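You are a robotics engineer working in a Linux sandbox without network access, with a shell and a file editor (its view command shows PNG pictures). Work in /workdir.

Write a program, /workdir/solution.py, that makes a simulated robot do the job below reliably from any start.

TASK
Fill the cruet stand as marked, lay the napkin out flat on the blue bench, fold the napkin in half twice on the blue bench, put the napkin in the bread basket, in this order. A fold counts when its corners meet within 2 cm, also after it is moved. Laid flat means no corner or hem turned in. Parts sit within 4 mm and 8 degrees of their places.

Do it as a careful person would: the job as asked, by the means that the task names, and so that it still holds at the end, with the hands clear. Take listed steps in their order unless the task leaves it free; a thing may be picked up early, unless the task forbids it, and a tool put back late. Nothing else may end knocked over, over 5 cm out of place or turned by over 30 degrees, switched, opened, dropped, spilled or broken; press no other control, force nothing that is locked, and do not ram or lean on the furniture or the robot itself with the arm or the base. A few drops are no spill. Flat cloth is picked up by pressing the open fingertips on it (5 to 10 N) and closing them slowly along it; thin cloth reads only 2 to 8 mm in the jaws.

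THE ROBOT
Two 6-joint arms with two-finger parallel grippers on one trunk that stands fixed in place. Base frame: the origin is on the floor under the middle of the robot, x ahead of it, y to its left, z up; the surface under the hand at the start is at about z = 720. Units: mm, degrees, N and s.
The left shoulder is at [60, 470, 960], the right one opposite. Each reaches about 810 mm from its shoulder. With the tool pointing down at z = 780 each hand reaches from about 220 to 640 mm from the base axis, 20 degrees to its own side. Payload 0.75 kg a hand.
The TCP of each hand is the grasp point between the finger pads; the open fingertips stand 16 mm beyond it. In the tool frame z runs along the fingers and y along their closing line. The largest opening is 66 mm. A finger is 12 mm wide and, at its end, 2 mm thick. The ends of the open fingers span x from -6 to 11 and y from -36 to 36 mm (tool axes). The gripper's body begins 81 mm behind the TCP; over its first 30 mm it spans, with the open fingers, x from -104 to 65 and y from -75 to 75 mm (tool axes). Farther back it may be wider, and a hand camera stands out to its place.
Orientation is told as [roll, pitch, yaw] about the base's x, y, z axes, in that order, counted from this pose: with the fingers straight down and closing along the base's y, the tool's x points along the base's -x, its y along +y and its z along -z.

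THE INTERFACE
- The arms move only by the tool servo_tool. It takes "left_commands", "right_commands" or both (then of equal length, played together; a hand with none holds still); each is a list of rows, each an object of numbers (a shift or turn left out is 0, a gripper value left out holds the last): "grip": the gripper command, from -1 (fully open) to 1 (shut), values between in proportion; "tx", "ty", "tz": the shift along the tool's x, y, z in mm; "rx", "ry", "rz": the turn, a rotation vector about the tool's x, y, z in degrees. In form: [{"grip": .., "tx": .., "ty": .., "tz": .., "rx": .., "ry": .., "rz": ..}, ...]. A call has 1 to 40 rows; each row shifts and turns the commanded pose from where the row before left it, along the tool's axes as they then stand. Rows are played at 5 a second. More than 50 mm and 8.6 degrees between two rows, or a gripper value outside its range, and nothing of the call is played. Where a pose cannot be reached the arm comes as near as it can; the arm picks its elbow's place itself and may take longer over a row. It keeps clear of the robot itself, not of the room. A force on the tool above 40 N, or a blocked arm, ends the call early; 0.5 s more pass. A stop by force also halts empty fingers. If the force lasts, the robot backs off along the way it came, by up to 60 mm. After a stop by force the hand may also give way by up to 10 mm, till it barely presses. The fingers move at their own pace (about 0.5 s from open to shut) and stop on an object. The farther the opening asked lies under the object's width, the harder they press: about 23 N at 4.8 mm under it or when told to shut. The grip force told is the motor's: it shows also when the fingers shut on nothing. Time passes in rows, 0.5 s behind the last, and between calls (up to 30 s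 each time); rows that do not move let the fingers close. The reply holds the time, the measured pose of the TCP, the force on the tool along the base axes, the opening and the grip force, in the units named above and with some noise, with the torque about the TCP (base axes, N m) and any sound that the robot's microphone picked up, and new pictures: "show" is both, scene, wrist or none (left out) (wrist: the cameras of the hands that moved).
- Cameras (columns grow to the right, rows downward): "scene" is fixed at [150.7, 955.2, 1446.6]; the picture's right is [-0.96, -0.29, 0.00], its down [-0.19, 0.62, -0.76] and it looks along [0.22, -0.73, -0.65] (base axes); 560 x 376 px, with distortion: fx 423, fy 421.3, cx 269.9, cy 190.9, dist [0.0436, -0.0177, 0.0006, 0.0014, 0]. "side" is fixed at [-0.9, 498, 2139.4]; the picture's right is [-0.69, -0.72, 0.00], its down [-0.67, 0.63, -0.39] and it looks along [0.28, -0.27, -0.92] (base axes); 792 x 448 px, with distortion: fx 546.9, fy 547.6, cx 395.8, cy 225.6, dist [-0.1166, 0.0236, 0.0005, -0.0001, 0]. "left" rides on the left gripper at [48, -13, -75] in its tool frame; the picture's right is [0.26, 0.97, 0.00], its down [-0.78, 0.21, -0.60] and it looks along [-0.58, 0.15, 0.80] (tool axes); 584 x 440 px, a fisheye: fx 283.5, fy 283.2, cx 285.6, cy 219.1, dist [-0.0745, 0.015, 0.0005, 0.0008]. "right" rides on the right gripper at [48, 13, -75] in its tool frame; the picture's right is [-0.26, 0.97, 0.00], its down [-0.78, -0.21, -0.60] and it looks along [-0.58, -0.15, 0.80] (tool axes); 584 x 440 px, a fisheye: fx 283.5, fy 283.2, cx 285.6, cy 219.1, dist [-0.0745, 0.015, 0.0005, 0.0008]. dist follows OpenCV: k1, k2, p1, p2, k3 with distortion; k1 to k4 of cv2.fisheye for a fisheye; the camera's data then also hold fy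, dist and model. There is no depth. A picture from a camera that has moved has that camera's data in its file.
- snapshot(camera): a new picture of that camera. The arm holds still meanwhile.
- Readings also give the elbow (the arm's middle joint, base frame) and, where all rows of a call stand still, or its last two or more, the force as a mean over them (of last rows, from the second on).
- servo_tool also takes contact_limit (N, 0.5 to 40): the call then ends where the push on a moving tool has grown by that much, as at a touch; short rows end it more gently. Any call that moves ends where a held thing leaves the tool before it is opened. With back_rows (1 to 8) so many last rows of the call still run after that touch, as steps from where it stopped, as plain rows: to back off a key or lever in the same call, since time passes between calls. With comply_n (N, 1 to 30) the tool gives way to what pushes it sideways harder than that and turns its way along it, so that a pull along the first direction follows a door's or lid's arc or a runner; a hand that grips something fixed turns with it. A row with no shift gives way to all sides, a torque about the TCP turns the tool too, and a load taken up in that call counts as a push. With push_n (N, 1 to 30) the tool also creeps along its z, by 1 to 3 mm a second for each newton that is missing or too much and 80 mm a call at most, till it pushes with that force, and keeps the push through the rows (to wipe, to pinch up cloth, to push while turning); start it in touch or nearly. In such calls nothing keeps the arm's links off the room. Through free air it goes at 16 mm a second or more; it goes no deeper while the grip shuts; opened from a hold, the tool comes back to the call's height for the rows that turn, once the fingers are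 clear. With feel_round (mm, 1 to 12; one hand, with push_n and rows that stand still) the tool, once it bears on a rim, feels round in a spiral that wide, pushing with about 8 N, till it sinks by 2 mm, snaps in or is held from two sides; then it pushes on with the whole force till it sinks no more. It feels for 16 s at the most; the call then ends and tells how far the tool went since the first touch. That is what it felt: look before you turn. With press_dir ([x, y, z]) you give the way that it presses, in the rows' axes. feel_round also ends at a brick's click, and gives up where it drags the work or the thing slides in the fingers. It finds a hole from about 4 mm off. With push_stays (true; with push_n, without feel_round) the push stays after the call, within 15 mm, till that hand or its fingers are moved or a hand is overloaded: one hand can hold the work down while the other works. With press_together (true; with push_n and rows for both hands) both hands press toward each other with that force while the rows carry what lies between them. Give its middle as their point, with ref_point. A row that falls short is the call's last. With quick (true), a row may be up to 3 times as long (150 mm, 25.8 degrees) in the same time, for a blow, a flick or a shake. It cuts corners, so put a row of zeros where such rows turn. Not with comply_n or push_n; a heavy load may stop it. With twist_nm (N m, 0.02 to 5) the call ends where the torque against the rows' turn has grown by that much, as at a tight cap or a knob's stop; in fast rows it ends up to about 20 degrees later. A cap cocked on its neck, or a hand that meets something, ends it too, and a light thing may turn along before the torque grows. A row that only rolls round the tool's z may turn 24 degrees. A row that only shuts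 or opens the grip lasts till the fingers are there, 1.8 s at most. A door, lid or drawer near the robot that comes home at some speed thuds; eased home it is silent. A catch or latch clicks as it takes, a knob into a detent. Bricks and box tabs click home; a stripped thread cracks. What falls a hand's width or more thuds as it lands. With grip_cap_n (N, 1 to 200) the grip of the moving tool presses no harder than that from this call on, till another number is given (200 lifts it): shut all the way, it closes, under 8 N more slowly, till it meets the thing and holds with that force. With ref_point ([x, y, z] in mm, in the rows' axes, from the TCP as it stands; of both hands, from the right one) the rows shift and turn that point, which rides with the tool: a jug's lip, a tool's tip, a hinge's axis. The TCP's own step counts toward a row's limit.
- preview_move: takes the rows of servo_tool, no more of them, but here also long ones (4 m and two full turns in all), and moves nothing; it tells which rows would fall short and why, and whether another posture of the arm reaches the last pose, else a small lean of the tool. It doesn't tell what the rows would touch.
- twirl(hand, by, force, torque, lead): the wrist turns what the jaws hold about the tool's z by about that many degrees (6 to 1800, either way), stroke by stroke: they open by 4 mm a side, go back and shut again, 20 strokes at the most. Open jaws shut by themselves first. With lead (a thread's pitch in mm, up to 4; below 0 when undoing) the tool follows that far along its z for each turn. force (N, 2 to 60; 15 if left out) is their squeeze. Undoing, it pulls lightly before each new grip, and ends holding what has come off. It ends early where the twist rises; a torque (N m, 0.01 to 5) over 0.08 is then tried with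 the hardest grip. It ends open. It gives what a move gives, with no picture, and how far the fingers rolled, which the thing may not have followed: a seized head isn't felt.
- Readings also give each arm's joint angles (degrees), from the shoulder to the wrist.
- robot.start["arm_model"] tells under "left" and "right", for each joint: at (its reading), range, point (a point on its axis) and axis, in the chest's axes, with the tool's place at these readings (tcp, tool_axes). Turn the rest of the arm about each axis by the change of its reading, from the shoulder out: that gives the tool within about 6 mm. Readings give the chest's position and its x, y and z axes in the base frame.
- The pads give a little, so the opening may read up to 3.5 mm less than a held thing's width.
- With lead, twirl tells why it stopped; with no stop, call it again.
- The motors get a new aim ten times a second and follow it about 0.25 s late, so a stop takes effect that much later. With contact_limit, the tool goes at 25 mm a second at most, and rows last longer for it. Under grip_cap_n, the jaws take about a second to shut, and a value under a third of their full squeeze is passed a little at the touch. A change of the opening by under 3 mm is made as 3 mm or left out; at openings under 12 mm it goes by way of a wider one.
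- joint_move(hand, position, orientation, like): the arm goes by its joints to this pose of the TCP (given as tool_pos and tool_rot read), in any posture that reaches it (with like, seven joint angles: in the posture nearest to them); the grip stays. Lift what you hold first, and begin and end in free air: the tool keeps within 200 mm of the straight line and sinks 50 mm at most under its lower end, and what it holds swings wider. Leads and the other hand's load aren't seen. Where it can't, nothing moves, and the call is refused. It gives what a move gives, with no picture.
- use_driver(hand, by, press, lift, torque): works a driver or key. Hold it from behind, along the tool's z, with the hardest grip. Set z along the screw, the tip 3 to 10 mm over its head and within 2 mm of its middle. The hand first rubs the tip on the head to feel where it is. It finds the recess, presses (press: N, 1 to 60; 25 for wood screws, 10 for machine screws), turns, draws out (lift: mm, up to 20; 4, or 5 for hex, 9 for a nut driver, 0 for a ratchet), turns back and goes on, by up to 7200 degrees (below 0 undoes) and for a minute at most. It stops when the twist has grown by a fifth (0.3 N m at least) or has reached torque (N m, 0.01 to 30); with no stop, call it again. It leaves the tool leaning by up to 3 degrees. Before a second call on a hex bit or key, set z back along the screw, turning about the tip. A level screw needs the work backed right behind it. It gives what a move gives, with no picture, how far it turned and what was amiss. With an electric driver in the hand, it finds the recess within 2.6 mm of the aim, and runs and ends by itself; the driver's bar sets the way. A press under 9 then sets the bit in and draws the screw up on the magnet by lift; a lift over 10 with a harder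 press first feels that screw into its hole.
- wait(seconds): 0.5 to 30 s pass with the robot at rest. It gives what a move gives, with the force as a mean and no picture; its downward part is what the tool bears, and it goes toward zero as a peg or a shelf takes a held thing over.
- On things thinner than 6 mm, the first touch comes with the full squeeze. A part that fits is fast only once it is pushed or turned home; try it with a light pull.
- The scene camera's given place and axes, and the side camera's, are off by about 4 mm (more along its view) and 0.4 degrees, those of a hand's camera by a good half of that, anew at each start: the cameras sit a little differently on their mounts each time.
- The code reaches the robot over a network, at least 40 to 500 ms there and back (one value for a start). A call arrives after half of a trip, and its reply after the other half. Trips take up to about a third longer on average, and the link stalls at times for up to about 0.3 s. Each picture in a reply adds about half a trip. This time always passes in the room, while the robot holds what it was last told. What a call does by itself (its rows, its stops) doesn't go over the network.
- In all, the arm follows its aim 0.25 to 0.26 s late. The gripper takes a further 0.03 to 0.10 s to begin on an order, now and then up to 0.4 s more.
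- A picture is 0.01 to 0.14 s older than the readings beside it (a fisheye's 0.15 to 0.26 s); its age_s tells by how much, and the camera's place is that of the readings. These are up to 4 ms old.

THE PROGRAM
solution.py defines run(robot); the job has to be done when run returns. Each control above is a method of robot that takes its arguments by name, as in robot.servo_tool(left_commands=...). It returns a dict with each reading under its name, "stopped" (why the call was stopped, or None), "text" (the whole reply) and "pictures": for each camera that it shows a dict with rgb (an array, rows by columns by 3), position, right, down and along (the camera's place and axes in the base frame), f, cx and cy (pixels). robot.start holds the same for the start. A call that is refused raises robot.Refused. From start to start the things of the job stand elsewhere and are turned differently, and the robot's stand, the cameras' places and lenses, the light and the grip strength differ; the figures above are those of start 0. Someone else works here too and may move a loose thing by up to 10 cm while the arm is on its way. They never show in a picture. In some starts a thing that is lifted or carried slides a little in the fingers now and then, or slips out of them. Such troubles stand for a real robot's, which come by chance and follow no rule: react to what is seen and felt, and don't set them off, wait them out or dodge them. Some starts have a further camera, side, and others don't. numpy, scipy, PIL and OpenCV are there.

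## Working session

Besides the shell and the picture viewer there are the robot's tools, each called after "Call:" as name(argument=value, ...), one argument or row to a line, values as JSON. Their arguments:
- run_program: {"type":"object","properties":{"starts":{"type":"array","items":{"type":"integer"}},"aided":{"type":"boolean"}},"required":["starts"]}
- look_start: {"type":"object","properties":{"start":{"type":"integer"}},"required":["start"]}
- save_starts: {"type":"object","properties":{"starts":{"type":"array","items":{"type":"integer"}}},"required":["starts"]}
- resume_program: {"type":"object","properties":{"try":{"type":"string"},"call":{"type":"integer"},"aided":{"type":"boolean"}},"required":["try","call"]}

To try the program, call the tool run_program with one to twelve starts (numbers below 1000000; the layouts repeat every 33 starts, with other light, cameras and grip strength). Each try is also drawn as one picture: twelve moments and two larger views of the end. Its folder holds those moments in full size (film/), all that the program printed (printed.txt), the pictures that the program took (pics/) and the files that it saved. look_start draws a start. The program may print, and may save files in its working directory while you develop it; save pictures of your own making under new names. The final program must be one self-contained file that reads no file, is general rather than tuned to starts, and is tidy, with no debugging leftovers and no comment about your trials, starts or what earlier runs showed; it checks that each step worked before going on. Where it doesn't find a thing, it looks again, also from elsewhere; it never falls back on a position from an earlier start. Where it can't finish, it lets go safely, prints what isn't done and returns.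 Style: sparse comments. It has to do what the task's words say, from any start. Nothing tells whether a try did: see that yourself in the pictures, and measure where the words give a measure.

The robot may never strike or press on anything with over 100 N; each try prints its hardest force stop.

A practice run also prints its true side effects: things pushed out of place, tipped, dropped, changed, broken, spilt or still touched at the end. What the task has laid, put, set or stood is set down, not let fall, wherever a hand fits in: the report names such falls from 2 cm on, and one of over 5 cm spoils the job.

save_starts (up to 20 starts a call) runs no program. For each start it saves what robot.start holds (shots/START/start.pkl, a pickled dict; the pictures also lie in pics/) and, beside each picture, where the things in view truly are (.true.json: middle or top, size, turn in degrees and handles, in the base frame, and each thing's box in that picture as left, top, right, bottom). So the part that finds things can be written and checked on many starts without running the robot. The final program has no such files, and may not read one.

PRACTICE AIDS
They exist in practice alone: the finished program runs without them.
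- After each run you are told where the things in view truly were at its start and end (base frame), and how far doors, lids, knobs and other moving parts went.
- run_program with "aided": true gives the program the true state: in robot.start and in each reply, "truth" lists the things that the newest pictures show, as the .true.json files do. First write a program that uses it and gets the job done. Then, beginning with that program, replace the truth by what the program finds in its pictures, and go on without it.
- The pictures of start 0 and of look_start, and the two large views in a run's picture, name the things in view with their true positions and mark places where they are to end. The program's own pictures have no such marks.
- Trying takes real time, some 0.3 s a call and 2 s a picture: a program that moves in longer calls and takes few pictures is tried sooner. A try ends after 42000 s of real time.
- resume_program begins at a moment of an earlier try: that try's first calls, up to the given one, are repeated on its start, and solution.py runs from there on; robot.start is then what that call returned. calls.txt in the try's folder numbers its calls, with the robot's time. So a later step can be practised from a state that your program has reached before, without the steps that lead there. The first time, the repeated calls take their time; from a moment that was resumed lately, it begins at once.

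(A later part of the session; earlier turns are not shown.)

```bash
cd /workdir; cat solution.py; ls dev/parts; wc -l dev/parts/*; cat dev/parts/70_cloth.py
```

```text
import sys; sys.path.insert(0,'/workdir/dev')
from x_e2 import run
10_base.py
20_stand.py
30_room.py
40_things.py
50_survey.py
52_mover.py
55_fill.py
60_napkin.py
70_cloth.py
75_scoop.py
80_job.py
   398 dev/parts/10_base.py
   253 dev/parts/20_stand.py
   172 dev/parts/30_room.py
   242 dev/parts/40_things.py
   160 dev/parts/50_survey.py
    86 dev/parts/52_mover.py
   468 dev/parts/55_fill.py
   251 dev/parts/60_napkin.py
   551 dev/parts/70_cloth.py
   295 dev/parts/75_scoop.py
   146 dev/parts/80_job.py
  3022 total


# ---------------------------------------------------------------- handling the napkin

BITE = 45.0
INSET = 15.5
HANG = 285.0
HEM = 15.0
BACK, DRAG = 16.0, 24.0
FLIP_SPIN = 45.0
RIDGE_FORCE = 10
DRIFT = 4.0  # how far the fingertips creep toward the robot as they are pressed down


class Hold:
    """A pinch at a point; its fingers close along a heading, which leads into the cloth."""

    def __init__(self, arm, point, inward, yaw, pitch, width=BITE):
        self.arm, self.point, self.inward = arm, np.asarray(point, float), inward
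        self.yaw, self.pitch, self.width = yaw, pitch, width
        self.spin, self.last_pitch = 0, pitch
        self.shut = self.point + width / 2 * toward(inward)

    def pose(self, xy, height=0, spin=0, pitch=None):
        yaw = self.yaw + spin
        axes = tool_axes([0, self.pitch if pitch is None else pitch, yaw])
        return tipped(at_height(xy, TOUCH_Z + height), axes, yaw)

    def carried(self, xy, height, spin=0, pitch=None):
        return leaned(self.arm, self.pose(xy, height, spin, pitch))


class Hands:
    def __init__(self, rig, survey):
        self.rig, self.survey, self.room = rig, survey, survey.room
        self.width, self.chance = BITE, np.random.default_rng(0)

    def look(self, target):
        arms = self.rig.arms
        self.rig.travel({arm: [within_reach(arm, raised(arm.goal, max(0, 930 - arm.goal[2])), 3),
                               self.survey.overview(arm, target)] for arm in arms}, 220, {arm: -1 for arm in arms})
        return [self.rig.look(arm) for arm in arms]

    def see(self, tag="look"):
        for target in ([430.0, 0], [400.0, -150], [400.0, 150]):
            napkin = Napkin(self.look(np.array(target)), self.room)
            if napkin.area > 0.08 * SIDE ** 2:
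                self.debug(tag, napkin)
                return napkin
        raise Unfinished("the napkin was not found")

    def stereo_poses(self, arm, point):
        radial = heading(point - arm.shoulder[:2])
        aside = np.r_[85 * toward(radial + 90), 0, 0, 0, 0]
        for distance, slant in itertools.product(range(200, 400, 25), (5, 15, -5, 25, 35)):
            pose = viewpoint(arm, at_height(point, BENCH_Z), radial, slant, distance)
            if all(in_reach(arm, pose + way * aside, 6) and self.room.clearance(arm, pose + way * aside, 66) > 20
                   for way in (-1, 0, 1)):
                return pose - aside, pose + aside
        raise Mishap("the napkin could not be seen from near")

    def inspect(self, napkin, index, signs, z=BENCH_Z + 4):
        """Looks from near at a corner of the folded napkin; returns it, and how far the top layer stands back."""
        corner, after, _, before = np.roll(napkin.upright, -index, 0)
        arm, axes = self.rig.right, unit(np.array([after, before]) - corner)
        views = [self.survey.see(arm, pose) for pose in self.stereo_poses(arm, corner + 14 * axes.sum(0))]
        self.debug("near", None, (views, corner, axes, signs, z))
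        near = Napkin(views, self.room, z)
        if not near.area:
            raise Mishap("the napkin's corner was not found")
        return near.layers(corner, axes, signs)

    def level_pitches(self, arm, xy, yaw, width):
        """The tilts at which both fingertips can be set on a point, the least first."""
        for pitch in sorted(range(-48, 49, 6), key=abs):
            pose = tipped(at_height(xy, TOUCH_Z), tool_axes([0, pitch, yaw]), yaw)
            if in_reach(arm, pose, 4) and self.room.clearance(arm, pose, width) > 5:
                yield pitch

    def holds(self, arm, point, inward, width=BITE, leeway=(0,), tilts=1):
        """Possible pinches at a point, with their costs, the cheapest first."""
        radial, found = heading(point - arm.shoulder[:2]), []
        for off, flip in itertools.product(leeway, (0, 180)):
            yaw = radial + wrap(inward + off - 90 + flip - radial)
            for pitch in itertools.islice(self.level_pitches(arm, point, yaw, width), tilts):
                cost = abs(off) + 0.7 * abs(pitch) + 0.1 * abs(yaw - radial)
                found.append((cost, Hold(arm, point, inward + off, yaw, pitch, width)))
        return sorted(found, key=lambda entry: entry[0])

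    def pairs(self, options):
        """Pinches for both hands that leave each other room."""
        for pair in sorted(itertools.product(*options), key=lambda pair: pair[0][0] + pair[1][0]):
            holds = [hold for _, hold in pair]
            if between_hands(self.rig.arms, [hold.pose(hold.point) for hold in holds], holds[0].width) > 30:
                yield holds

    def touch_down(self, poses, force=7):
        """Lowers the fingertips till both bear on what is under them; returns the goals that keep them so."""
        pushes = {arm: arm.give(-(force[arm] if isinstance(force, dict) else force) * UP) for arm in poses}
        goals = {arm: pose + pushes[arm] for arm, pose in poses.items()}
        for _ in range(6):
            self.rig.move({arm: [goal] for arm, goal in goals.items()}, 40, pressing=True)
            done = True
            for arm, pose in poses.items():
                now = arm.pose()
                held, roll = now[2] - goals[arm][2], pose[3] - now[3]
                if held < -0.6 * pushes[arm][2]:
                    goals[arm][2], done = now[2] + pushes[arm][2], False
                if abs(roll) > 0.2:
                    goals[arm][3], done = goals[arm][3] + roll, False
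            if done:
                break
        return goals

    def work_jaws(self, goals, inward, width, draw=0):
        """Shuts or opens the jaws on the bench; the finger that lies toward inward stands still, or draws back."""
        travel = max(abs(width - arm.width) for arm in goals)
        done = np.r_[np.linspace(0, 1, int(travel / 4.5) + 2)[1:], 1, 1]
        paths, grips = {}, {}
        for arm, goal in goals.items():
            closing = tool_axes(goal[3:])[:, 1]
            shift = closing * (closing[:2] @ inward[arm]) * ((arm.width - width) / 2 - draw)
            paths[arm] = goal + done[:, None] * np.r_[shift, 0, 0, 0]
            grips[arm] = arm.grip + done * (grip_for(width) - arm.grip)
        self.rig.play(paths, grips, pressing=True)

    def unload(self, arms):
        self.rig.play({arm: [raised(arm.pose(), rise) for rise in (-2, 1, 1, 1, 3)] for arm in arms}, pressing=True)

    def lift_off(self, arms):
        self.unload(arms)
        self.rig.travel({arm: [within_reach(arm, raised(arm.pose(), 70), 3)] for arm in arms})

    def approach(self, poses, width):
        rig = self.rig
        rig.travel({arm: [within_reach(arm, raised(pose, 180) + [0, 40 * arm.side, 0, 0, 0, 0], 4), raised(pose, 60)]
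                    for arm, pose in poses.items()}, 220, {arm: grip_for(width) for arm in poses})
        rig.travel({arm: [raised(pose, 12)] for arm, pose in poses.items()}, 90)

    def bite(self, poses, inward, width, force=7):
        """Presses the open fingertips on the cloth and gathers it between them."""
        self.rig.settle(list(poses), 1.5, 3)
        goals = self.touch_down(poses, force)
        self.work_jaws(goals, inward, width)
        self.unload(poses)

    def pinch(self, poses, inward, width, force=7):
        self.approach(poses, width)
        self.debug("hover")
        self.bite(poses, inward, 0, force)
        print("pinch", [(arm.width, tip_of(arm.pose()).round(1)) for arm in poses])

    def fits(self, holds, route, width=4):
        arms = [hold.arm for hold in holds]
        return all(all(in_reach(arm, pose, 3) and self.room.clearance(arm, pose, width) > 4 for arm, pose in zip(arms, poses))
                   and (len(arms) == 1 or between_hands(arms, poses, width) > 22) for poses in route)

    def carry(self, holds, route, speed=150, **options):
        stopped = self.rig.move({hold.arm: poses for hold, poses in zip(holds, zip(*route))}, speed, **options)
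        if stopped or min(hold.arm.width for hold in holds) < 0.6:
            print("lost", stopped, [hold.arm.width for hold in holds])
            raise Mishap("the napkin could not be carried")

    def put_down(self):
        """Lowers whatever cloth is still held to the bench and lets go."""
        rig = self.rig
        holding = [arm for arm in rig.arms if arm.grip > 0 and arm.width > 0.6]
        for arm in rig.arms:
            if arm not in holding:
                self.survey.go(arm, self.survey.parking(arm), 66)
        routes = {}
        for arm in holding:
            tip = tip_of(arm.pose())
            xy = tip[:2] if len(holding) == 2 else np.array([400, 110 * arm.side])
            routes[arm] = [leaning(arm, at_height(np.maximum(xy, (290, -999)), z), arm.goal[5])
                           for z in (tip[2], TOUCH_Z + 25)]
        if routes:
            rig.move(routes, 120)
            rig.set_grip({arm: grip_for(40) for arm in holding})
            rig.travel({arm: [within_reach(arm, raised(arm.pose(), 70), 3)] for arm in holding})

    def bar(self, holds, middle, span, height, across=90, share=1):
        """Poses for both hands with their fingertips on a level line, by that share turned for laying."""
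        return [hold.carried(np.asarray(middle) + hold.arm.side * span / 2 * toward(across), height, share * hold.spin,
                             hold.pitch + share * (hold.last_pitch - hold.pitch)) for hold in holds]

    def lay_route(self, holds, span, way, flip):
        """From hanging to lying; it drags the hem a little where it first touches."""
        bar = lambda x, height: self.bar(holds, [x, 0], span, height)
        lasts = range(int(min(590, self.room.ledge[0] - 75)), 500, -15) if way > 0 else range(285, 340, 10)
        for last in lasts:
            pitches = [next(self.level_pitches(hold.arm, [last, hold.arm.side * span / 2], hold.yaw + hold.spin, 25), None)
                       for hold in holds]
            if None in pitches:
                continue
            for hold, pitch in zip(holds, pitches):
                hold.last_pitch = pitch
            for first in range(215, 260, 15) if way > 0 else range(int(min(660, self.room.ledge[0] - 25)), 540, -15):
                route = [bar(first, HANG + 15), bar(first + way * 70, HANG - 28), bar(last - way * (DRAG + 10 * flip), 30)]
                if self.fits(holds, route):
                    return route
        return None

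    def land(self, holds, poses, way=0):
        """Sets the pinched tips down moving backward, so that they trail outward, and unrolls the pinch."""
        rig = self.rig
        inward = {hold.arm: toward(hold.inward + hold.spin) for hold in holds}
        back = lambda hold, pose, by, height: hold.pose(tip_of(pose)[:2] + by * inward[hold.arm], height, hold.spin,
                                                        hold.last_pitch)
        rig.settle(list(inward), 3, 2)
        self.carry(holds, [[back(hold, pose, by, height) for hold, pose in zip(holds, poses)]
                           for by, height in ((2, 18), (BACK, 3))], 40, pressing=True)
        goals = self.touch_down({hold.arm: back(hold, pose, BACK, 0) for hold, pose in zip(holds, poses)}, 4)
        self.debug("landed")
        self.work_jaws(goals, inward, min(holds[0].width + 4, 66), BACK)
        if way:
            rig.move({arm: [arm.goal + [way * (DRAG + 3), 0, 0, 0, 0, 0]] for arm in inward}, 50, pressing=True)
        self.lift_off(inward)

    def take(self, holds):
        floor = lambda point: (BASKET_FLOOR - BENCH_Z) * self.room.in_basket(point)
        self.pinch({hold.arm: hold.pose(hold.point, floor(hold.point)) for hold in holds},
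                   {hold.arm: toward(hold.inward) for hold in holds}, holds[0].width)

    def corner_holds(self, arm, corner, count=6):
        point = corner.tip + (INSET + self.width / 2) * toward(corner.inward)
        return self.holds(arm, point, corner.inward, self.width, (0, 15, -15, 30, -30, 45, -45))[:count]

    def plan_spread(self, corners, body, flip):
        arms = self.rig.arms
        way = 1 if wrap(heading(body - corners[1].tip) - heading(corners[0].tip - corners[1].tip)) > 0 else -1
        for holds in itertools.islice(self.pairs(list(map(self.corner_holds, arms, corners))), 8):
            for hold, corner in zip(holds, corners):
                hold.spin = wrap(90 + 90 * way + hold.arm.side * way * (FLIP_SPIN if flip else 45) - corner.inward)
            if not self.lay_route(holds, 250, -way if flip else way, flip):
                continue
            line, middle = holds[0].shut - holds[1].shut, (holds[0].shut + holds[1].shut) / 2
            route = [self.bar(holds, middle + f * ([420, 0] - middle), norm(line) - 6 * f, 60 + 280 * f,
                              heading(line) + f * wrap(90 - heading(line)), f) for f in np.linspace(0, 1, 5)]
            if self.fits(holds, route):
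                return holds, route, -way if flip else way, flip
        return None

    def stretch(self, holds, span):
        arms = self.rig.arms
        for want in np.arange(span + 6, 345, 12):
            self.carry(holds, [self.bar(holds, [420, 0], want, 340)], 60, pressing=True)
            span = norm(tip_of(arms[0].pose()) - tip_of(arms[1].pose()))
            if want - span > 5:
                break
        print("span", span.round(), [arm.width for arm in arms])
        return span - 2

    def spread(self, holds, route, way, flip):
        """Lifts the napkin by two tips, draws it taut between them and lays it out."""
        self.take(holds)
        self.carry(holds, route[:1], 90)
        self.carry(holds, route[1:])
        span = self.stretch(holds, norm(holds[0].shut - holds[1].shut))
        lay = self.lay_route(holds, span, way, flip)
        if lay is None:
            raise Mishap("the napkin could not be carried")
        self.carry(holds, [[raised(pose, 30) for pose in lay[0]], lay[0]])
        self.rig.settle(self.rig.arms, 4, 2)
        self.debug("start")
        self.carry(holds, lay[1:], 120)
        self.debug("laid")
        self.land(holds, lay[-1], 0 if flip else way)

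    def plan_trail(self, corner, twist):
        options = sorted((entry for arm in self.rig.arms for entry in self.corner_holds(arm, corner)), key=lambda entry: entry[0])
        for _, hold in options:
            side = hold.arm.side
            first = np.array([290.0, -150 * side])
            for last in np.array([[570, 220], [570, 180], [570, 140], [520, 140]]) * [1, side]:
< truncated lines 302-311 >
...its([hold], route):
                    return [hold], route
        return None

    def trail(self, holds, route):
        """Lifts the napkin by one tip till it hangs, and draws it out across the bench."""
        self.survey.park(self.rig.other(holds[0].arm))
        self.take(holds)
        self.carry(holds, route[:1], 90)
        self.carry(holds, route[1:4])
        self.debug("start")
        self.carry(holds, route[4:], 130)
        self.land(holds, route[-1])

    def open_out(self, napkin, last, flip=False, twist=0, daring=0):
        """Lays the napkin out anew, by corners far from the last points.

        With flip its other face comes up; with a twist it is laid on its edge, so that a fold falls open.
        """
        def worth(corner):
            trailing = min([norm(corner.tip - point) for point in last], default=0) > 200
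            usual = np.clip(corner.trueness, 0, 0.8) + 0.3 * (corner.opening < 105) + 0.3 * trailing
            return (1 - corner.opening / 100 if twist else usual) + daring * self.chance.random()

        worths = {corner: worth(corner) for corner in napkin.corners}
        corners = sorted(worths, key=worths.get, reverse=True)
        pairs = [(a, b) for a, b in itertools.permutations(corners[:6], 2) if 150 < norm(a.tip - b.tip) < 350]
        pairs.sort(key=lambda pair: -sum(map(worths.get, pair)) - norm(pair[0].tip - pair[1].tip) / 600
                   + abs(wrap(heading(pair[0].tip - pair[1].tip) - 90)) / 600)
        for pair in pairs if not twist and (last or napkin.area > 0.4 * SIDE ** 2) else ():
            plan = self.plan_spread(pair, napkin.middle, flip)
            if plan:
                print("spread", [(c.tip.round().tolist(), round(float(c.trueness), 2)) for c in pair], plan[2], "FLIP" * flip, self.width)  # dev
                self.spread(*plan)
                return [tip_of(arm.goal)[:2] for arm in self.rig.arms]
        for corner, turned in itertools.product(corners, (twist, -twist) if twist else (0,)):
            plan = self.plan_trail(corner, turned)
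            if plan:
                print("trail", corner.tip.round(), round(corner.trueness, 2), plan[0][0].arm.name, turned, self.width)  # dev
                self.trail(*plan)
                return [tip_of(plan[0][0].arm.goal)[:2]]
        raise Unfinished("the napkin lies where it cannot be picked up")

    def touches(self, arm, points, beside=None):
        """Ways to lead the shut fingertips through points on the bench, the most upright first."""
        radial, found = heading(np.mean(points, 0) - arm.shoulder[:2]), []
        leans = [np.zeros(3)] + [np.r_[tilt * toward(radial + 90 + way), 0]
                                 for tilt in (10, 20, 30, 40) for way in range(0, 360, 45)]
        for yaw in radial + np.array([0, 45, -45, 90, -90, 135, -135]):
            route, cost = [], 0.1 * abs(yaw - radial)
            for xy in points:
                for lean in leans:
                    pose = tipped(at_height(xy, TOUCH_Z), turn(lean) @ tool_axes([0, 0, yaw]), yaw)
                    if in_reach(arm, pose, 4) and self.room.clearance(arm, pose, 4) > 5 and (
                            beside is None or between_hands((arm, self.rig.other(arm)), (pose, beside), 4) > 15):
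                        route.append(pose)
                        cost += norm(lean) / len(points)
                        break
            if len(route) == len(points):
                found.append((cost, np.array(route)))
        return sorted(found, key=lambda entry: entry[0])

    def bear_down(self, poses, forces):
        """Sets shut fingertips on the bench; returns by how much each goal lies off its pose."""
        rig = self.rig
        rig.travel({arm: [within_reach(arm, raised(pose, 130) + [0, 40 * arm.side, 0, 0, 0, 0], 4), raised(pose, 14)]
                    for arm, pose in poses.items()},
                   200, {arm: 1 for arm in poses})
        rig.settle(list(poses), 3, 2)
        goals = self.touch_down(poses, forces)
        return {arm: goals[arm] - pose for arm, pose in poses.items()}

    def stroke(self, tracks, force=4):
        """Draws the cloth along the bench under shut fingertips, through each hand's points."""
        rig = self.rig
        options = {arm: self.touches(arm, points) for arm, points in tracks.items()}
        if not all(options.values()):
            return False
        routes = {arm: found[0][1] for arm, found in options.items()}
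        offsets = self.bear_down({arm: route[0] for arm, route in routes.items()}, force)
        starts = {arm: tip_of(arm.pose()) - tip_of(route[0]) for arm, route in routes.items()}
        rig.move({arm: route[1:] + offsets[arm] for arm, route in routes.items()}, 50, pressing=True)
        for _ in range(2):
            lags = {arm: (tip_of(route[-1]) + starts[arm] - tip_of(arm.pose()))[:2] for arm, route in routes.items()}
            print("lags", list(lags.values()))
            if max(map(norm, lags.values())) > 2:
                rig.move({arm: [arm.goal + np.r_[np.clip(lags[arm], -5, 5), 0, 0, 0, 0]] for arm in routes}, 50, pressing=True)
        self.lift_off(routes)
        return True

    def free(self, middle, across, length, depth, margin=3):
        """Whether a rectangle of bench is clear; its length runs along across."""
        local = box_surface((-length / 2, length / 2), (-depth / 2, depth / 2), (0, 0), 20)
        points = local @ about_z(across).T + at_height(middle, BENCH_Z + 10)
        return self.room.gap(points).min() > margin and points[:, 0].min() > self.room.front

    def fold_route(self, holds, end, across, ahead, drag):
        """Lifts a ridge till both halves hang, and lays them down behind it."""
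        line, middle = holds[0].point - holds[1].point, (holds[0].point + holds[1].point) / 2
        span, hang = norm(line), SIDE / 2 - holds[0].width / 2
        start = end - (hang + drag) * ahead
        if not self.free((start + end) / 2 + 10 * ahead, across, span + 2 * HEM, hang + drag + 20):
            return None
        for hold in holds:
            hold.spin = across - heading(line)
        bar = lambda at, height, share=1: self.bar(holds, at, span, height, across - (1 - share) * holds[0].spin, share)
        route = [bar(middle, 50, 0), bar(middle, hang + 45, 0)]
        route += [bar(middle + f * (start - middle), hang + 45, f) for f in (0.25, 0.5, 0.75, 1)]
        route += [bar(start, hang + 18), bar(start + (drag + 20) * ahead, hang - 25), bar(end - 10 * ahead, 20), bar(end, 8)]
        route += [bar(end + 25 * ahead, 9), bar(end + 25 * ahead, 70)]
        return route if self.fits(holds, route[::-1][:2], 22) and self.fits(holds, route[::-1][2:]) else None

    def plan_fold(self, points, width, places):
        line = heading(points[0] - points[1])
        options = [self.holds(arm, point, line + 90, width, tilts=9) for arm, point in zip(self.rig.arms, points)]
        pairs, kinds = [], set()
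        for holds in self.pairs(options):
            kind = tuple(round(hold.yaw) for hold in holds)
            if kind not in kinds:
                kinds.add(kind)
                pairs.append(holds)
        for place, holds in itertools.product(places, pairs):
            route = self.fold_route(holds, *place)
            if route:
                print("fold", place, [(round(h.yaw), h.pitch) for h in holds])
                return holds, route
        return None

    def off_midline(self, arm, sign, gather=0):
        """How far beyond the napkin's midline the checks on both sides show the fingertips' middle to be."""
        view = self.rig.look(arm)
        position, axes = view.tool
        way, shifts = heading(axes[:, 1] * axes[0, 1]), []
        for side in (1, -1):
            along, row = np.meshgrid(side * np.arange(14, 73), np.arange(20))
            local = np.stack([along, arm.side * (10 - 2 * row), 0 * row], -1)
            pixels = view.project(at_height(position + TIP * axes[:, 2] + local @ about_z(way).T, BENCH_Z + 1))
            rgb = sample(smooth(view, 0.5), pixels)
            red, warm, _ = hues(rgb)
            seen = (warm > 0) & (rgb[..., 0] > 60) & (sample(blind(view), pixels, 1) == 0)
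            phase = 2 * np.pi * (along[seen] + side * gather) / CHECK
            wave = np.linalg.lstsq(np.c_[np.sin(phase), np.cos(phase), np.eye(20)[row[seen]]], red[seen], rcond=None)[0]
            shifts.append(heading(sign * wave) / 360 * CHECK)
        print("off", gather, np.round(shifts, 1), end=" ")
        return np.mean(shifts)

    def take_ridge(self, holds, sign):
        """Pinches up the midline; returns by how much the far half comes out longer at each hand."""
        poses = {hold.arm: hold.pose(hold.point) for hold in holds}
        self.approach(poses, holds[0].width)
        for tries in (2, 1, 0):
            self.rig.settle(list(poses), 1.5, 3)
            goals = self.touch_down(poses, RIDGE_FORCE)
            offsets = {arm: self.off_midline(arm, sign) for arm in poses}
            if not tries or max(map(abs, offsets.values())) < 2:
                break
            poses = {arm: pose - np.r_[offsets[arm], 0, 0, 0, 0, 0] for arm, pose in poses.items()}
            self.unload(poses)
            self.rig.travel({arm: [raised(pose, 12)] for arm, pose in poses.items()}, 60)
        self.work_jaws(goals, {arm: np.zeros(2) for arm in poses}, 0)
        self.unload(poses)
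        print("pinch", [arm.width for arm in poses])
        return np.array([-2 * self.off_midline(arm, sign, 30) for arm in poses])

    def fold(self, holds, route):
        rig, arms = self.rig, self.rig.arms
        self.debug('pinched')
        self.carry(holds, route[:2], 80)
        print([arm.width for arm in arms])
        self.carry(holds, route[2:7], 120)
        rig.settle(arms, 3, 2)
        self.debug("start")
        self.carry(holds, route[7:10], 90)
        self.debug("laid")
        rig.settle(arms, 2, 2)
        rig.set_grip({arm: grip_for(22) for arm in arms}, 2)
        rig.travel(dict(zip(arms, zip(*route[10:]))), 80)

    def first_places(self):
        places = [(1.3 * abs(side) + 0.5 * abs(x - 400) + 3 * tilt - 2 * drag, x, side, tilt, drag)
                  for x in range(370, 461, 15) for side in range(-60, 91, 15) for tilt in (5, 15, 25, 35)
                  for drag in (60, 40, 25)]
        for _, x, side, tilt, drag in sorted(places):
            yield np.array([x, side]) + 60 * toward(90 + tilt), tilt, toward(90 + tilt), drag

    def smooth_out(self, napkin, way):
        """Draws the far hem outward or the near one inward, and its corners apart."""
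        far_left, near_left, near_right, far_right = napkin.upright
        ends = np.array([far_left, far_right] if way > 0 else [near_left, near_right])
        along = unit(ends[0] - ends[1])
        out = way * toward(heading(along) - 90)
        starts = ends - 34 * out - 36 * np.array([along, -along])
        travel = min(35, self.room.ledge[0] - 12 - ends[:, 0].max() if way > 0 else starts[:, 0].min() - 266)
        if travel < 12:
            return False
        apart = np.clip(SIDE + 6 - norm(ends[0] - ends[1]), 0, 30) / 2
        print("smooth", way, round(travel), round(apart))
        return self.stroke({arm: [start, start + travel * out + arm.side * apart * along]
                            for arm, start in zip(self.rig.arms, starts)})

    def unfurl(self, tip, inward, blunt):
        """Pins the cloth behind a turned-in tip with one finger and wipes the tip outward with the other."""
        start = tip + (blunt / 2 + 12) * inward
        options = [entry for arm in self.rig.arms
                   for entry in self.holds(arm, start - 30 * inward, heading(inward), 66, (0, 15, -15), 3)]
        for _, hold in sorted(options, key=lambda entry: entry[0]):
            arm, way = hold.arm, toward(hold.inward)
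            axes = turn(3 * np.cross(UP, np.r_[way, 0])) @ tool_axes(hold.pose(start)[3:])
            pose = tipped(at_height(hold.point + 30 * way, TOUCH_Z), axes, hold.yaw)
            if in_reach(arm, pose, 3):
                print("unfurl", tip.round(), round(blunt), arm.name, hold.pitch, round(hold.inward - heading(inward)))
                self.survey.park(self.rig.other(arm))
                self.approach({arm: pose}, 0)
                self.rig.settle([arm], 1.5, 3)
                self.work_jaws(self.touch_down({arm: pose}, 4), {arm: way}, 66)
                self.lift_off([arm])
                return True
        return False

    def undo(self, tip):
        """Lifts the folded napkin by the top layer of a corner, so that it falls open; returns where it let go."""
        self.width = 38
        corners = sorted(self.see().corners, key=lambda corner: norm(corner.tip - tip))
        plan = corners and self.plan_trail(corners[0], 0)
        if not plan:
            return ()
        print("trail undo 0 ")
        self.trail(*plan)
        return [tip_of(plan[0][0].arm.goal)[:2]]

    def flatten(self, last):
        way, strokes, wiped, areas, misses = 1, 0, [], [], 0
        for _ in range(80):
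            napkin = self.see()
            if napkin.is_flat():
                return napkin
            try:
                fresh = [tuck for tuck in napkin.tucks(26, 85) if all(norm(tuck[0] - point) > 60 for point in wiped)]
                wiped += [point for point, _, _ in fresh]
                if [tuck for tuck in fresh if self.unfurl(*tuck)]:
                    continue
                if napkin.is_open() and strokes < 3:
                    way = -way if strokes else np.sign(last[0][0] - napkin.middle[0]) if last else 1
                    strokes += 1
                    if self.smooth_out(napkin, way) or self.smooth_out(napkin, way := -way):
                        continue
                under = [point for point, _, _ in napkin.tucks(BLUNT, 62) if napkin.area > 0.93 * SIDE ** 2]
                areas.append(napkin.area / SIDE ** 2)
                stuck = len(areas) > 2 and areas[-1] < min(0.7, areas[-3] + 0.1)
                self.width = (BITE, 66, 56)[misses % 3]
                last = self.open_out(napkin, under or last, bool(under), stuck * self.chance.choice((90, -90)),
                                     0.3 * stuck + 0.3 * (misses // 2))
                strokes, wiped, misses, areas = 0, [], 0, [] if stuck else areas
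            except Mishap:
                self.put_down()
                misses, areas = misses + 1, areas[:-1]
        raise Unfinished("the napkin could not be laid flat")

    def halve(self, napkin):
        """Folds the napkin to a strip with its far half on top; returns how far that overhangs at each end."""
        plan = self.plan_fold(napkin.midline(HEM, 14) + [DRIFT, 0], 66, self.first_places())
        if plan is None:
            raise Mishap("the napkin could not be carried")
        overhangs = self.take_ridge(plan[0], napkin.weave()[0])
        print("overhangs", overhangs)
        self.fold(*plan)
        return overhangs
```

```bash
cd /workdir/dev; cat k7.py; echo ------; cat k8.py; echo ------; cat x_e2.py; echo -----; cat parts/80_job.py
```

```text
from g22 import *
import sol
def mock(b):
    g=Rig.__new__(Rig); g.arms=[copy.copy(v.arm) for v in b['views']]; g.left,g.right=g.arms; room=b['room']; W={}
    def play(paths,grips=None,pressing=False,**k):
        import inspect; who=[f.function for f in inspect.stack(0)[1:6] if f.function not in('move','travel','together','jaws')][0]
        n=len(next(iter(paths.values())))
        for i in range(n):
            for a,p in paths.items():
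                a.goal=np.array(p[i]); a.joints,sp=a.solve(a.goal,a.joints)
                if grips and a in grips: a.grip=float(np.broadcast_to(grips[a],n)[i]); a.width=max(33*(1-a.grip),2)
                if i%3==0 or i==n-1: W[who]=np.minimum(W.get(who,999),[sp,room.clearance(a,a.goal,a.width),between_hands(g.arms,[x.goal for x in g.arms],30)])
    g.play=play; g.look=lambda a:None; g.settle=lambda *a:None
    S=Survey.__new__(Survey); S.rig=g; S.room=room; H=Hands(g,S); K=Folder(H); K.debug=H.debug=lambda *a:None
    H.touch_down=lambda poses,f=0:(g.move({a:[p] for a,p in poses.items()}),poses)[1]
    Scoop.find_corner=lambda *a:np.zeros(2); Scoop.edge=lambda *a:np.zeros((3,3)); sol.mouth=lambda e:(50,4)
    return g,H,K,W
if __name__=='__main__':
  seen=set()
  for name,a,b in cases():
    key=round(b['room'].ledge[0]/25)
    if key in seen or '25:5' in name: continue
    seen.add(key)
    for ok in (True,False):
        g,H,K,W=mock(b); K.has_all=lambda s:ok; N=Napkin(b['views'],b['room'])
        with contextlib.redirect_stdout(io.StringIO()):
            for k in (2,3):
                for p in H.stereo_poses(g.right,N.upright[k]): H.survey.see(g.right,p)
            K.fold_over(N)
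        print(name,round(b['room'].ledge[0]),N.upright[2:,0].round(),{k:v.round().astype(int).tolist() for k,v in W.items() if ok or k in('withdraw','give_back')})
------
from k7 import *
for name,a,b in cases():
    if name not in('093_27:12','120_45:8','093_22:9'): continue
    g,H,K,W=mock(b); N=Napkin(b['views'],b['room']); fl,nl,nr,fr=N.upright; print(name,N.upright.round().tolist(),g.right.errors[[0,1,2,12,13]])
    for arm,f,n,d in((g.right,fr,nr,24),(g.left,fl,nl,7)):
        s=Scoop(arm,f-[13,0],n-f,N.middle,28,d); s.grasp=25
        for inside,slope in ((d,43),(d,35),(d,50),(-18,43)):
            p=s.pose(inside,12,30,FLIP,slope); q,sp=arm.posture(p); print('  ',arm.name,inside,slope,q.round(),round(sp),round(H.room.clearance(arm,p,30)))
    g,H,K,W=mock(a); N=Napkin(a['views'],a['room'])
    for tilts in ((0,),(-5,),(5,)):
        places=[(np.array([x,side])+60*toward(90+t),t,toward(90+t),60) for x in range(385,440,5) for side in (0,15) for t in tilts]
        with contextlib.redirect_stdout(io.StringIO()): m=N.midline(HEM,14)
        H.plan_fold(m,66,places)
------
from x_a3 import *
from x_k import stereo
import traceback, sol
def prepare(D,END,steer=True):
    g=D.g; hooks(D,('arched','clamped','over','laid')); D.says=('pinched',); dbg=D.H.debug; now=lambda:g.reply['time_s']; st={}
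    def debug(tag,N=None,marks=()):
        if tag=='near':
            V,c,axes,signs,z=marks; oc=D.say('pic%d near'%D.k); save('args%02d.pkl'%D.k,(c,axes,signs,z)); return stereo(D,V,c+25*axes.sum(0),st['tag'],oc)
        dbg(tag,N,marks)
        if N is not None: st['tag']=tag
        if tag=='look' and now()>END+(120 if N.area>.85*SIDE**2 else 0): raise Unfinished('dev time')
    D.H.debug=debug
    def worst():
        oc=D.true(); d=np.sort(norm(oc[:,None]-oc),1); return d[:,1 if st['tag']=='fold1' else 3].max()
    def require(c,t):
        w=worst(); print('RESULT',st['tag'],round(w),bool(c),t)
        if (not c if 'caught' in t or not steer else w>(19 if st['tag']=='fold1' else 27)): raise Mishap(t)
    sol.require=require
def run(robot,END=1450):
    D=Dev(robot); g,S,F,J=D.g,D.S,D.F,D.J; prepare(D,END); stow=Attempt.stow
    def again(a,s):
        stow(a,s)
        if g.reply['time_s']<END-200: raise Mishap('once more')
    Attempt.stow=again
    with quiet():
        try:
            if D.label=='start':
                V=S.begin(); D.mark(); D.ck('begun')
                try: F.fill(V)
                finally: print('SEATED',seated(g))
                D.ck('filled'); J.clear_bench(); D.mark(); D.ck('room')
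            J.do_napkin(); J.finish()
        except Exception: traceback.print_exc(file=sys.stdout)
-----


# ---------------------------------------------------------------- the job

ATTEMPTS = 20
STRIP_SPREAD, STACK_SPREAD = 13.0, 16.0  # how far apart the layers' corners may be reckoned to lie


def require(condition, trouble):
    if not condition:
        raise Mishap(trouble)


class Attempt:
    """One go at folding and stowing the flat napkin.

    Offsets tell how far corners stand back from the outermost one, across the first fold and along it.
    """

    def __init__(self, folder):
        self.folder, self.hands, self.survey = folder, folder.hands, folder.survey
        self.tip = self.weave = self.overhangs = self.upper = self.lower = None

    def top_offset(self, napkin, index, signs, z=BENCH_Z + 4):
        self.tip, offset = self.hands.inspect(napkin, index, signs, z)
        return offset

    def judge(self, offsets, most):
        print("JUDGE", np.round(offsets, 1).tolist(), norm(np.max(offsets, 0)).round(1))
        require(norm(np.max(offsets, 0)) < most, "the napkin's corners do not meet")

    def fold_once(self, flat):
        self.weave = flat.weave()
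        self.overhangs = self.hands.halve(flat)

    def check_strip(self):
        strip = self.hands.see("fold1")
        self.tip = strip.upright[3]
        require(strip.is_strip(), "the first fold is crooked")
        self.upper = self.top_offset(strip, 2, self.weave[::-1] * [-1, 1])[::-1]
        self.lower = np.maximum(self.top_offset(strip, 3, self.weave), [self.overhangs[0], 0.75 * self.upper[1]])
        self.judge([self.upper, self.lower, [self.overhangs[1], 0]], STRIP_SPREAD)
        return strip

    def fold_again(self):
        for _ in range(4):
            covered = self.folder.fold_over(self.check_strip())
            if covered:
                break
        require(covered, "the strip's layers were not all caught")
        square = self.hands.see("fold2")
        require(square.is_square(), "the second fold is crooked")
        top = self.top_offset(square, 3, -self.weave)
        print("covered", covered.corner, self.tip)
        self.lower = self.lower + np.maximum(-covered.place(at_height(self.tip, BENCH_Z))[1::-1], 0)
        self.judge([top + self.upper, self.lower], STACK_SPREAD)
        return square

    def stow(self, square):
        self.survey.park(self.hands.rig.left)
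        self.survey.see_basket()
        self.folder.turn_stack(square)
        for _ in range(3):
            square = self.hands.see("turned")
            self.tip = square.upright[0]
            require(square.is_square(), "the folds came open")
            if self.folder.stow(square):
                break
        square = self.folder.see_stowed()
        self.tip = square.upright[0]
        require(square.is_square(), "the folds came open")
        top = self.top_offset(square, 0, -self.weave, BASKET_FLOOR + 5)
        self.judge([top + self.upper, self.lower], STACK_SPREAD)


class Job:
    def __init__(self, robot):
        self.rig = Rig(robot)
        self.survey = Survey(self.rig)
        self.mover = Mover(self.rig, self.survey)
        self.filler = Filler(self.rig, self.survey, self.mover)
        self.hands = Hands(self.rig, self.survey)
        self.folder = Folder(self.hands)

    def do_napkin(self):
        tip = None
        for _ in range(ATTEMPTS):
            attempt = Attempt(self.folder)
            try:
                attempt.fold_once(self.hands.flatten(() if tip is None else self.hands.undo(tip)))
                return attempt.stow(attempt.fold_again())
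            except Mishap as mishap:
                print("mishap", mishap)
                self.hands.put_down()
                tip = attempt.tip
        raise Unfinished("the napkin is not folded in the basket")

    def clear_bench(self):
        self.survey.park(self.rig.left)
        self.survey.see_basket()
        self.survey.park(self.rig.right)
        self.survey.find_stand()
        self.mover.make_room()

    def free_hands(self):
        if self.filler.held:
            self.filler.recover()
        self.hands.put_down()

    def attempt(self, step):
        """Carries out a step, beginning it again after a mishap."""
        for _ in range(3):
            try:
                return step()
            except Mishap as mishap:
                trouble = mishap
                with contextlib.suppress(Mishap):
                    self.free_hands()
        raise Unfinished(trouble)

    def finish(self):
        self.mover.put_back()
        self.folder.see_stowed()
        self.survey.park(self.rig.right)

    def give_up(self, troubles):
        for step in (self.free_hands, self.mover.put_back):
            with contextlib.suppress(*troubles):
                step()


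def run(robot):
    job = Job(robot)
    steps = {"filling the cruet stand": lambda: job.filler.fill(job.survey.begin()),
             "making room on the bench": job.clear_bench,
             "spreading and folding the napkin and putting it in the basket": job.do_napkin,
             "putting the stand and the basket back": job.finish}
    troubles = (Unfinished, Mishap, robot.Refused, ValueError, IndexError, cv2.error)
    for index, step in enumerate(steps.values()):
        try:
            job.attempt(step)
        except troubles as trouble:
            job.give_up(troubles)
            print("Stopped: %s. Not done: %s." % (trouble, "; ".join(list(steps)[index:])))  # keep
            return
    print("The cruet stand is filled and the folded napkin is in the bread basket.")  # keep
```

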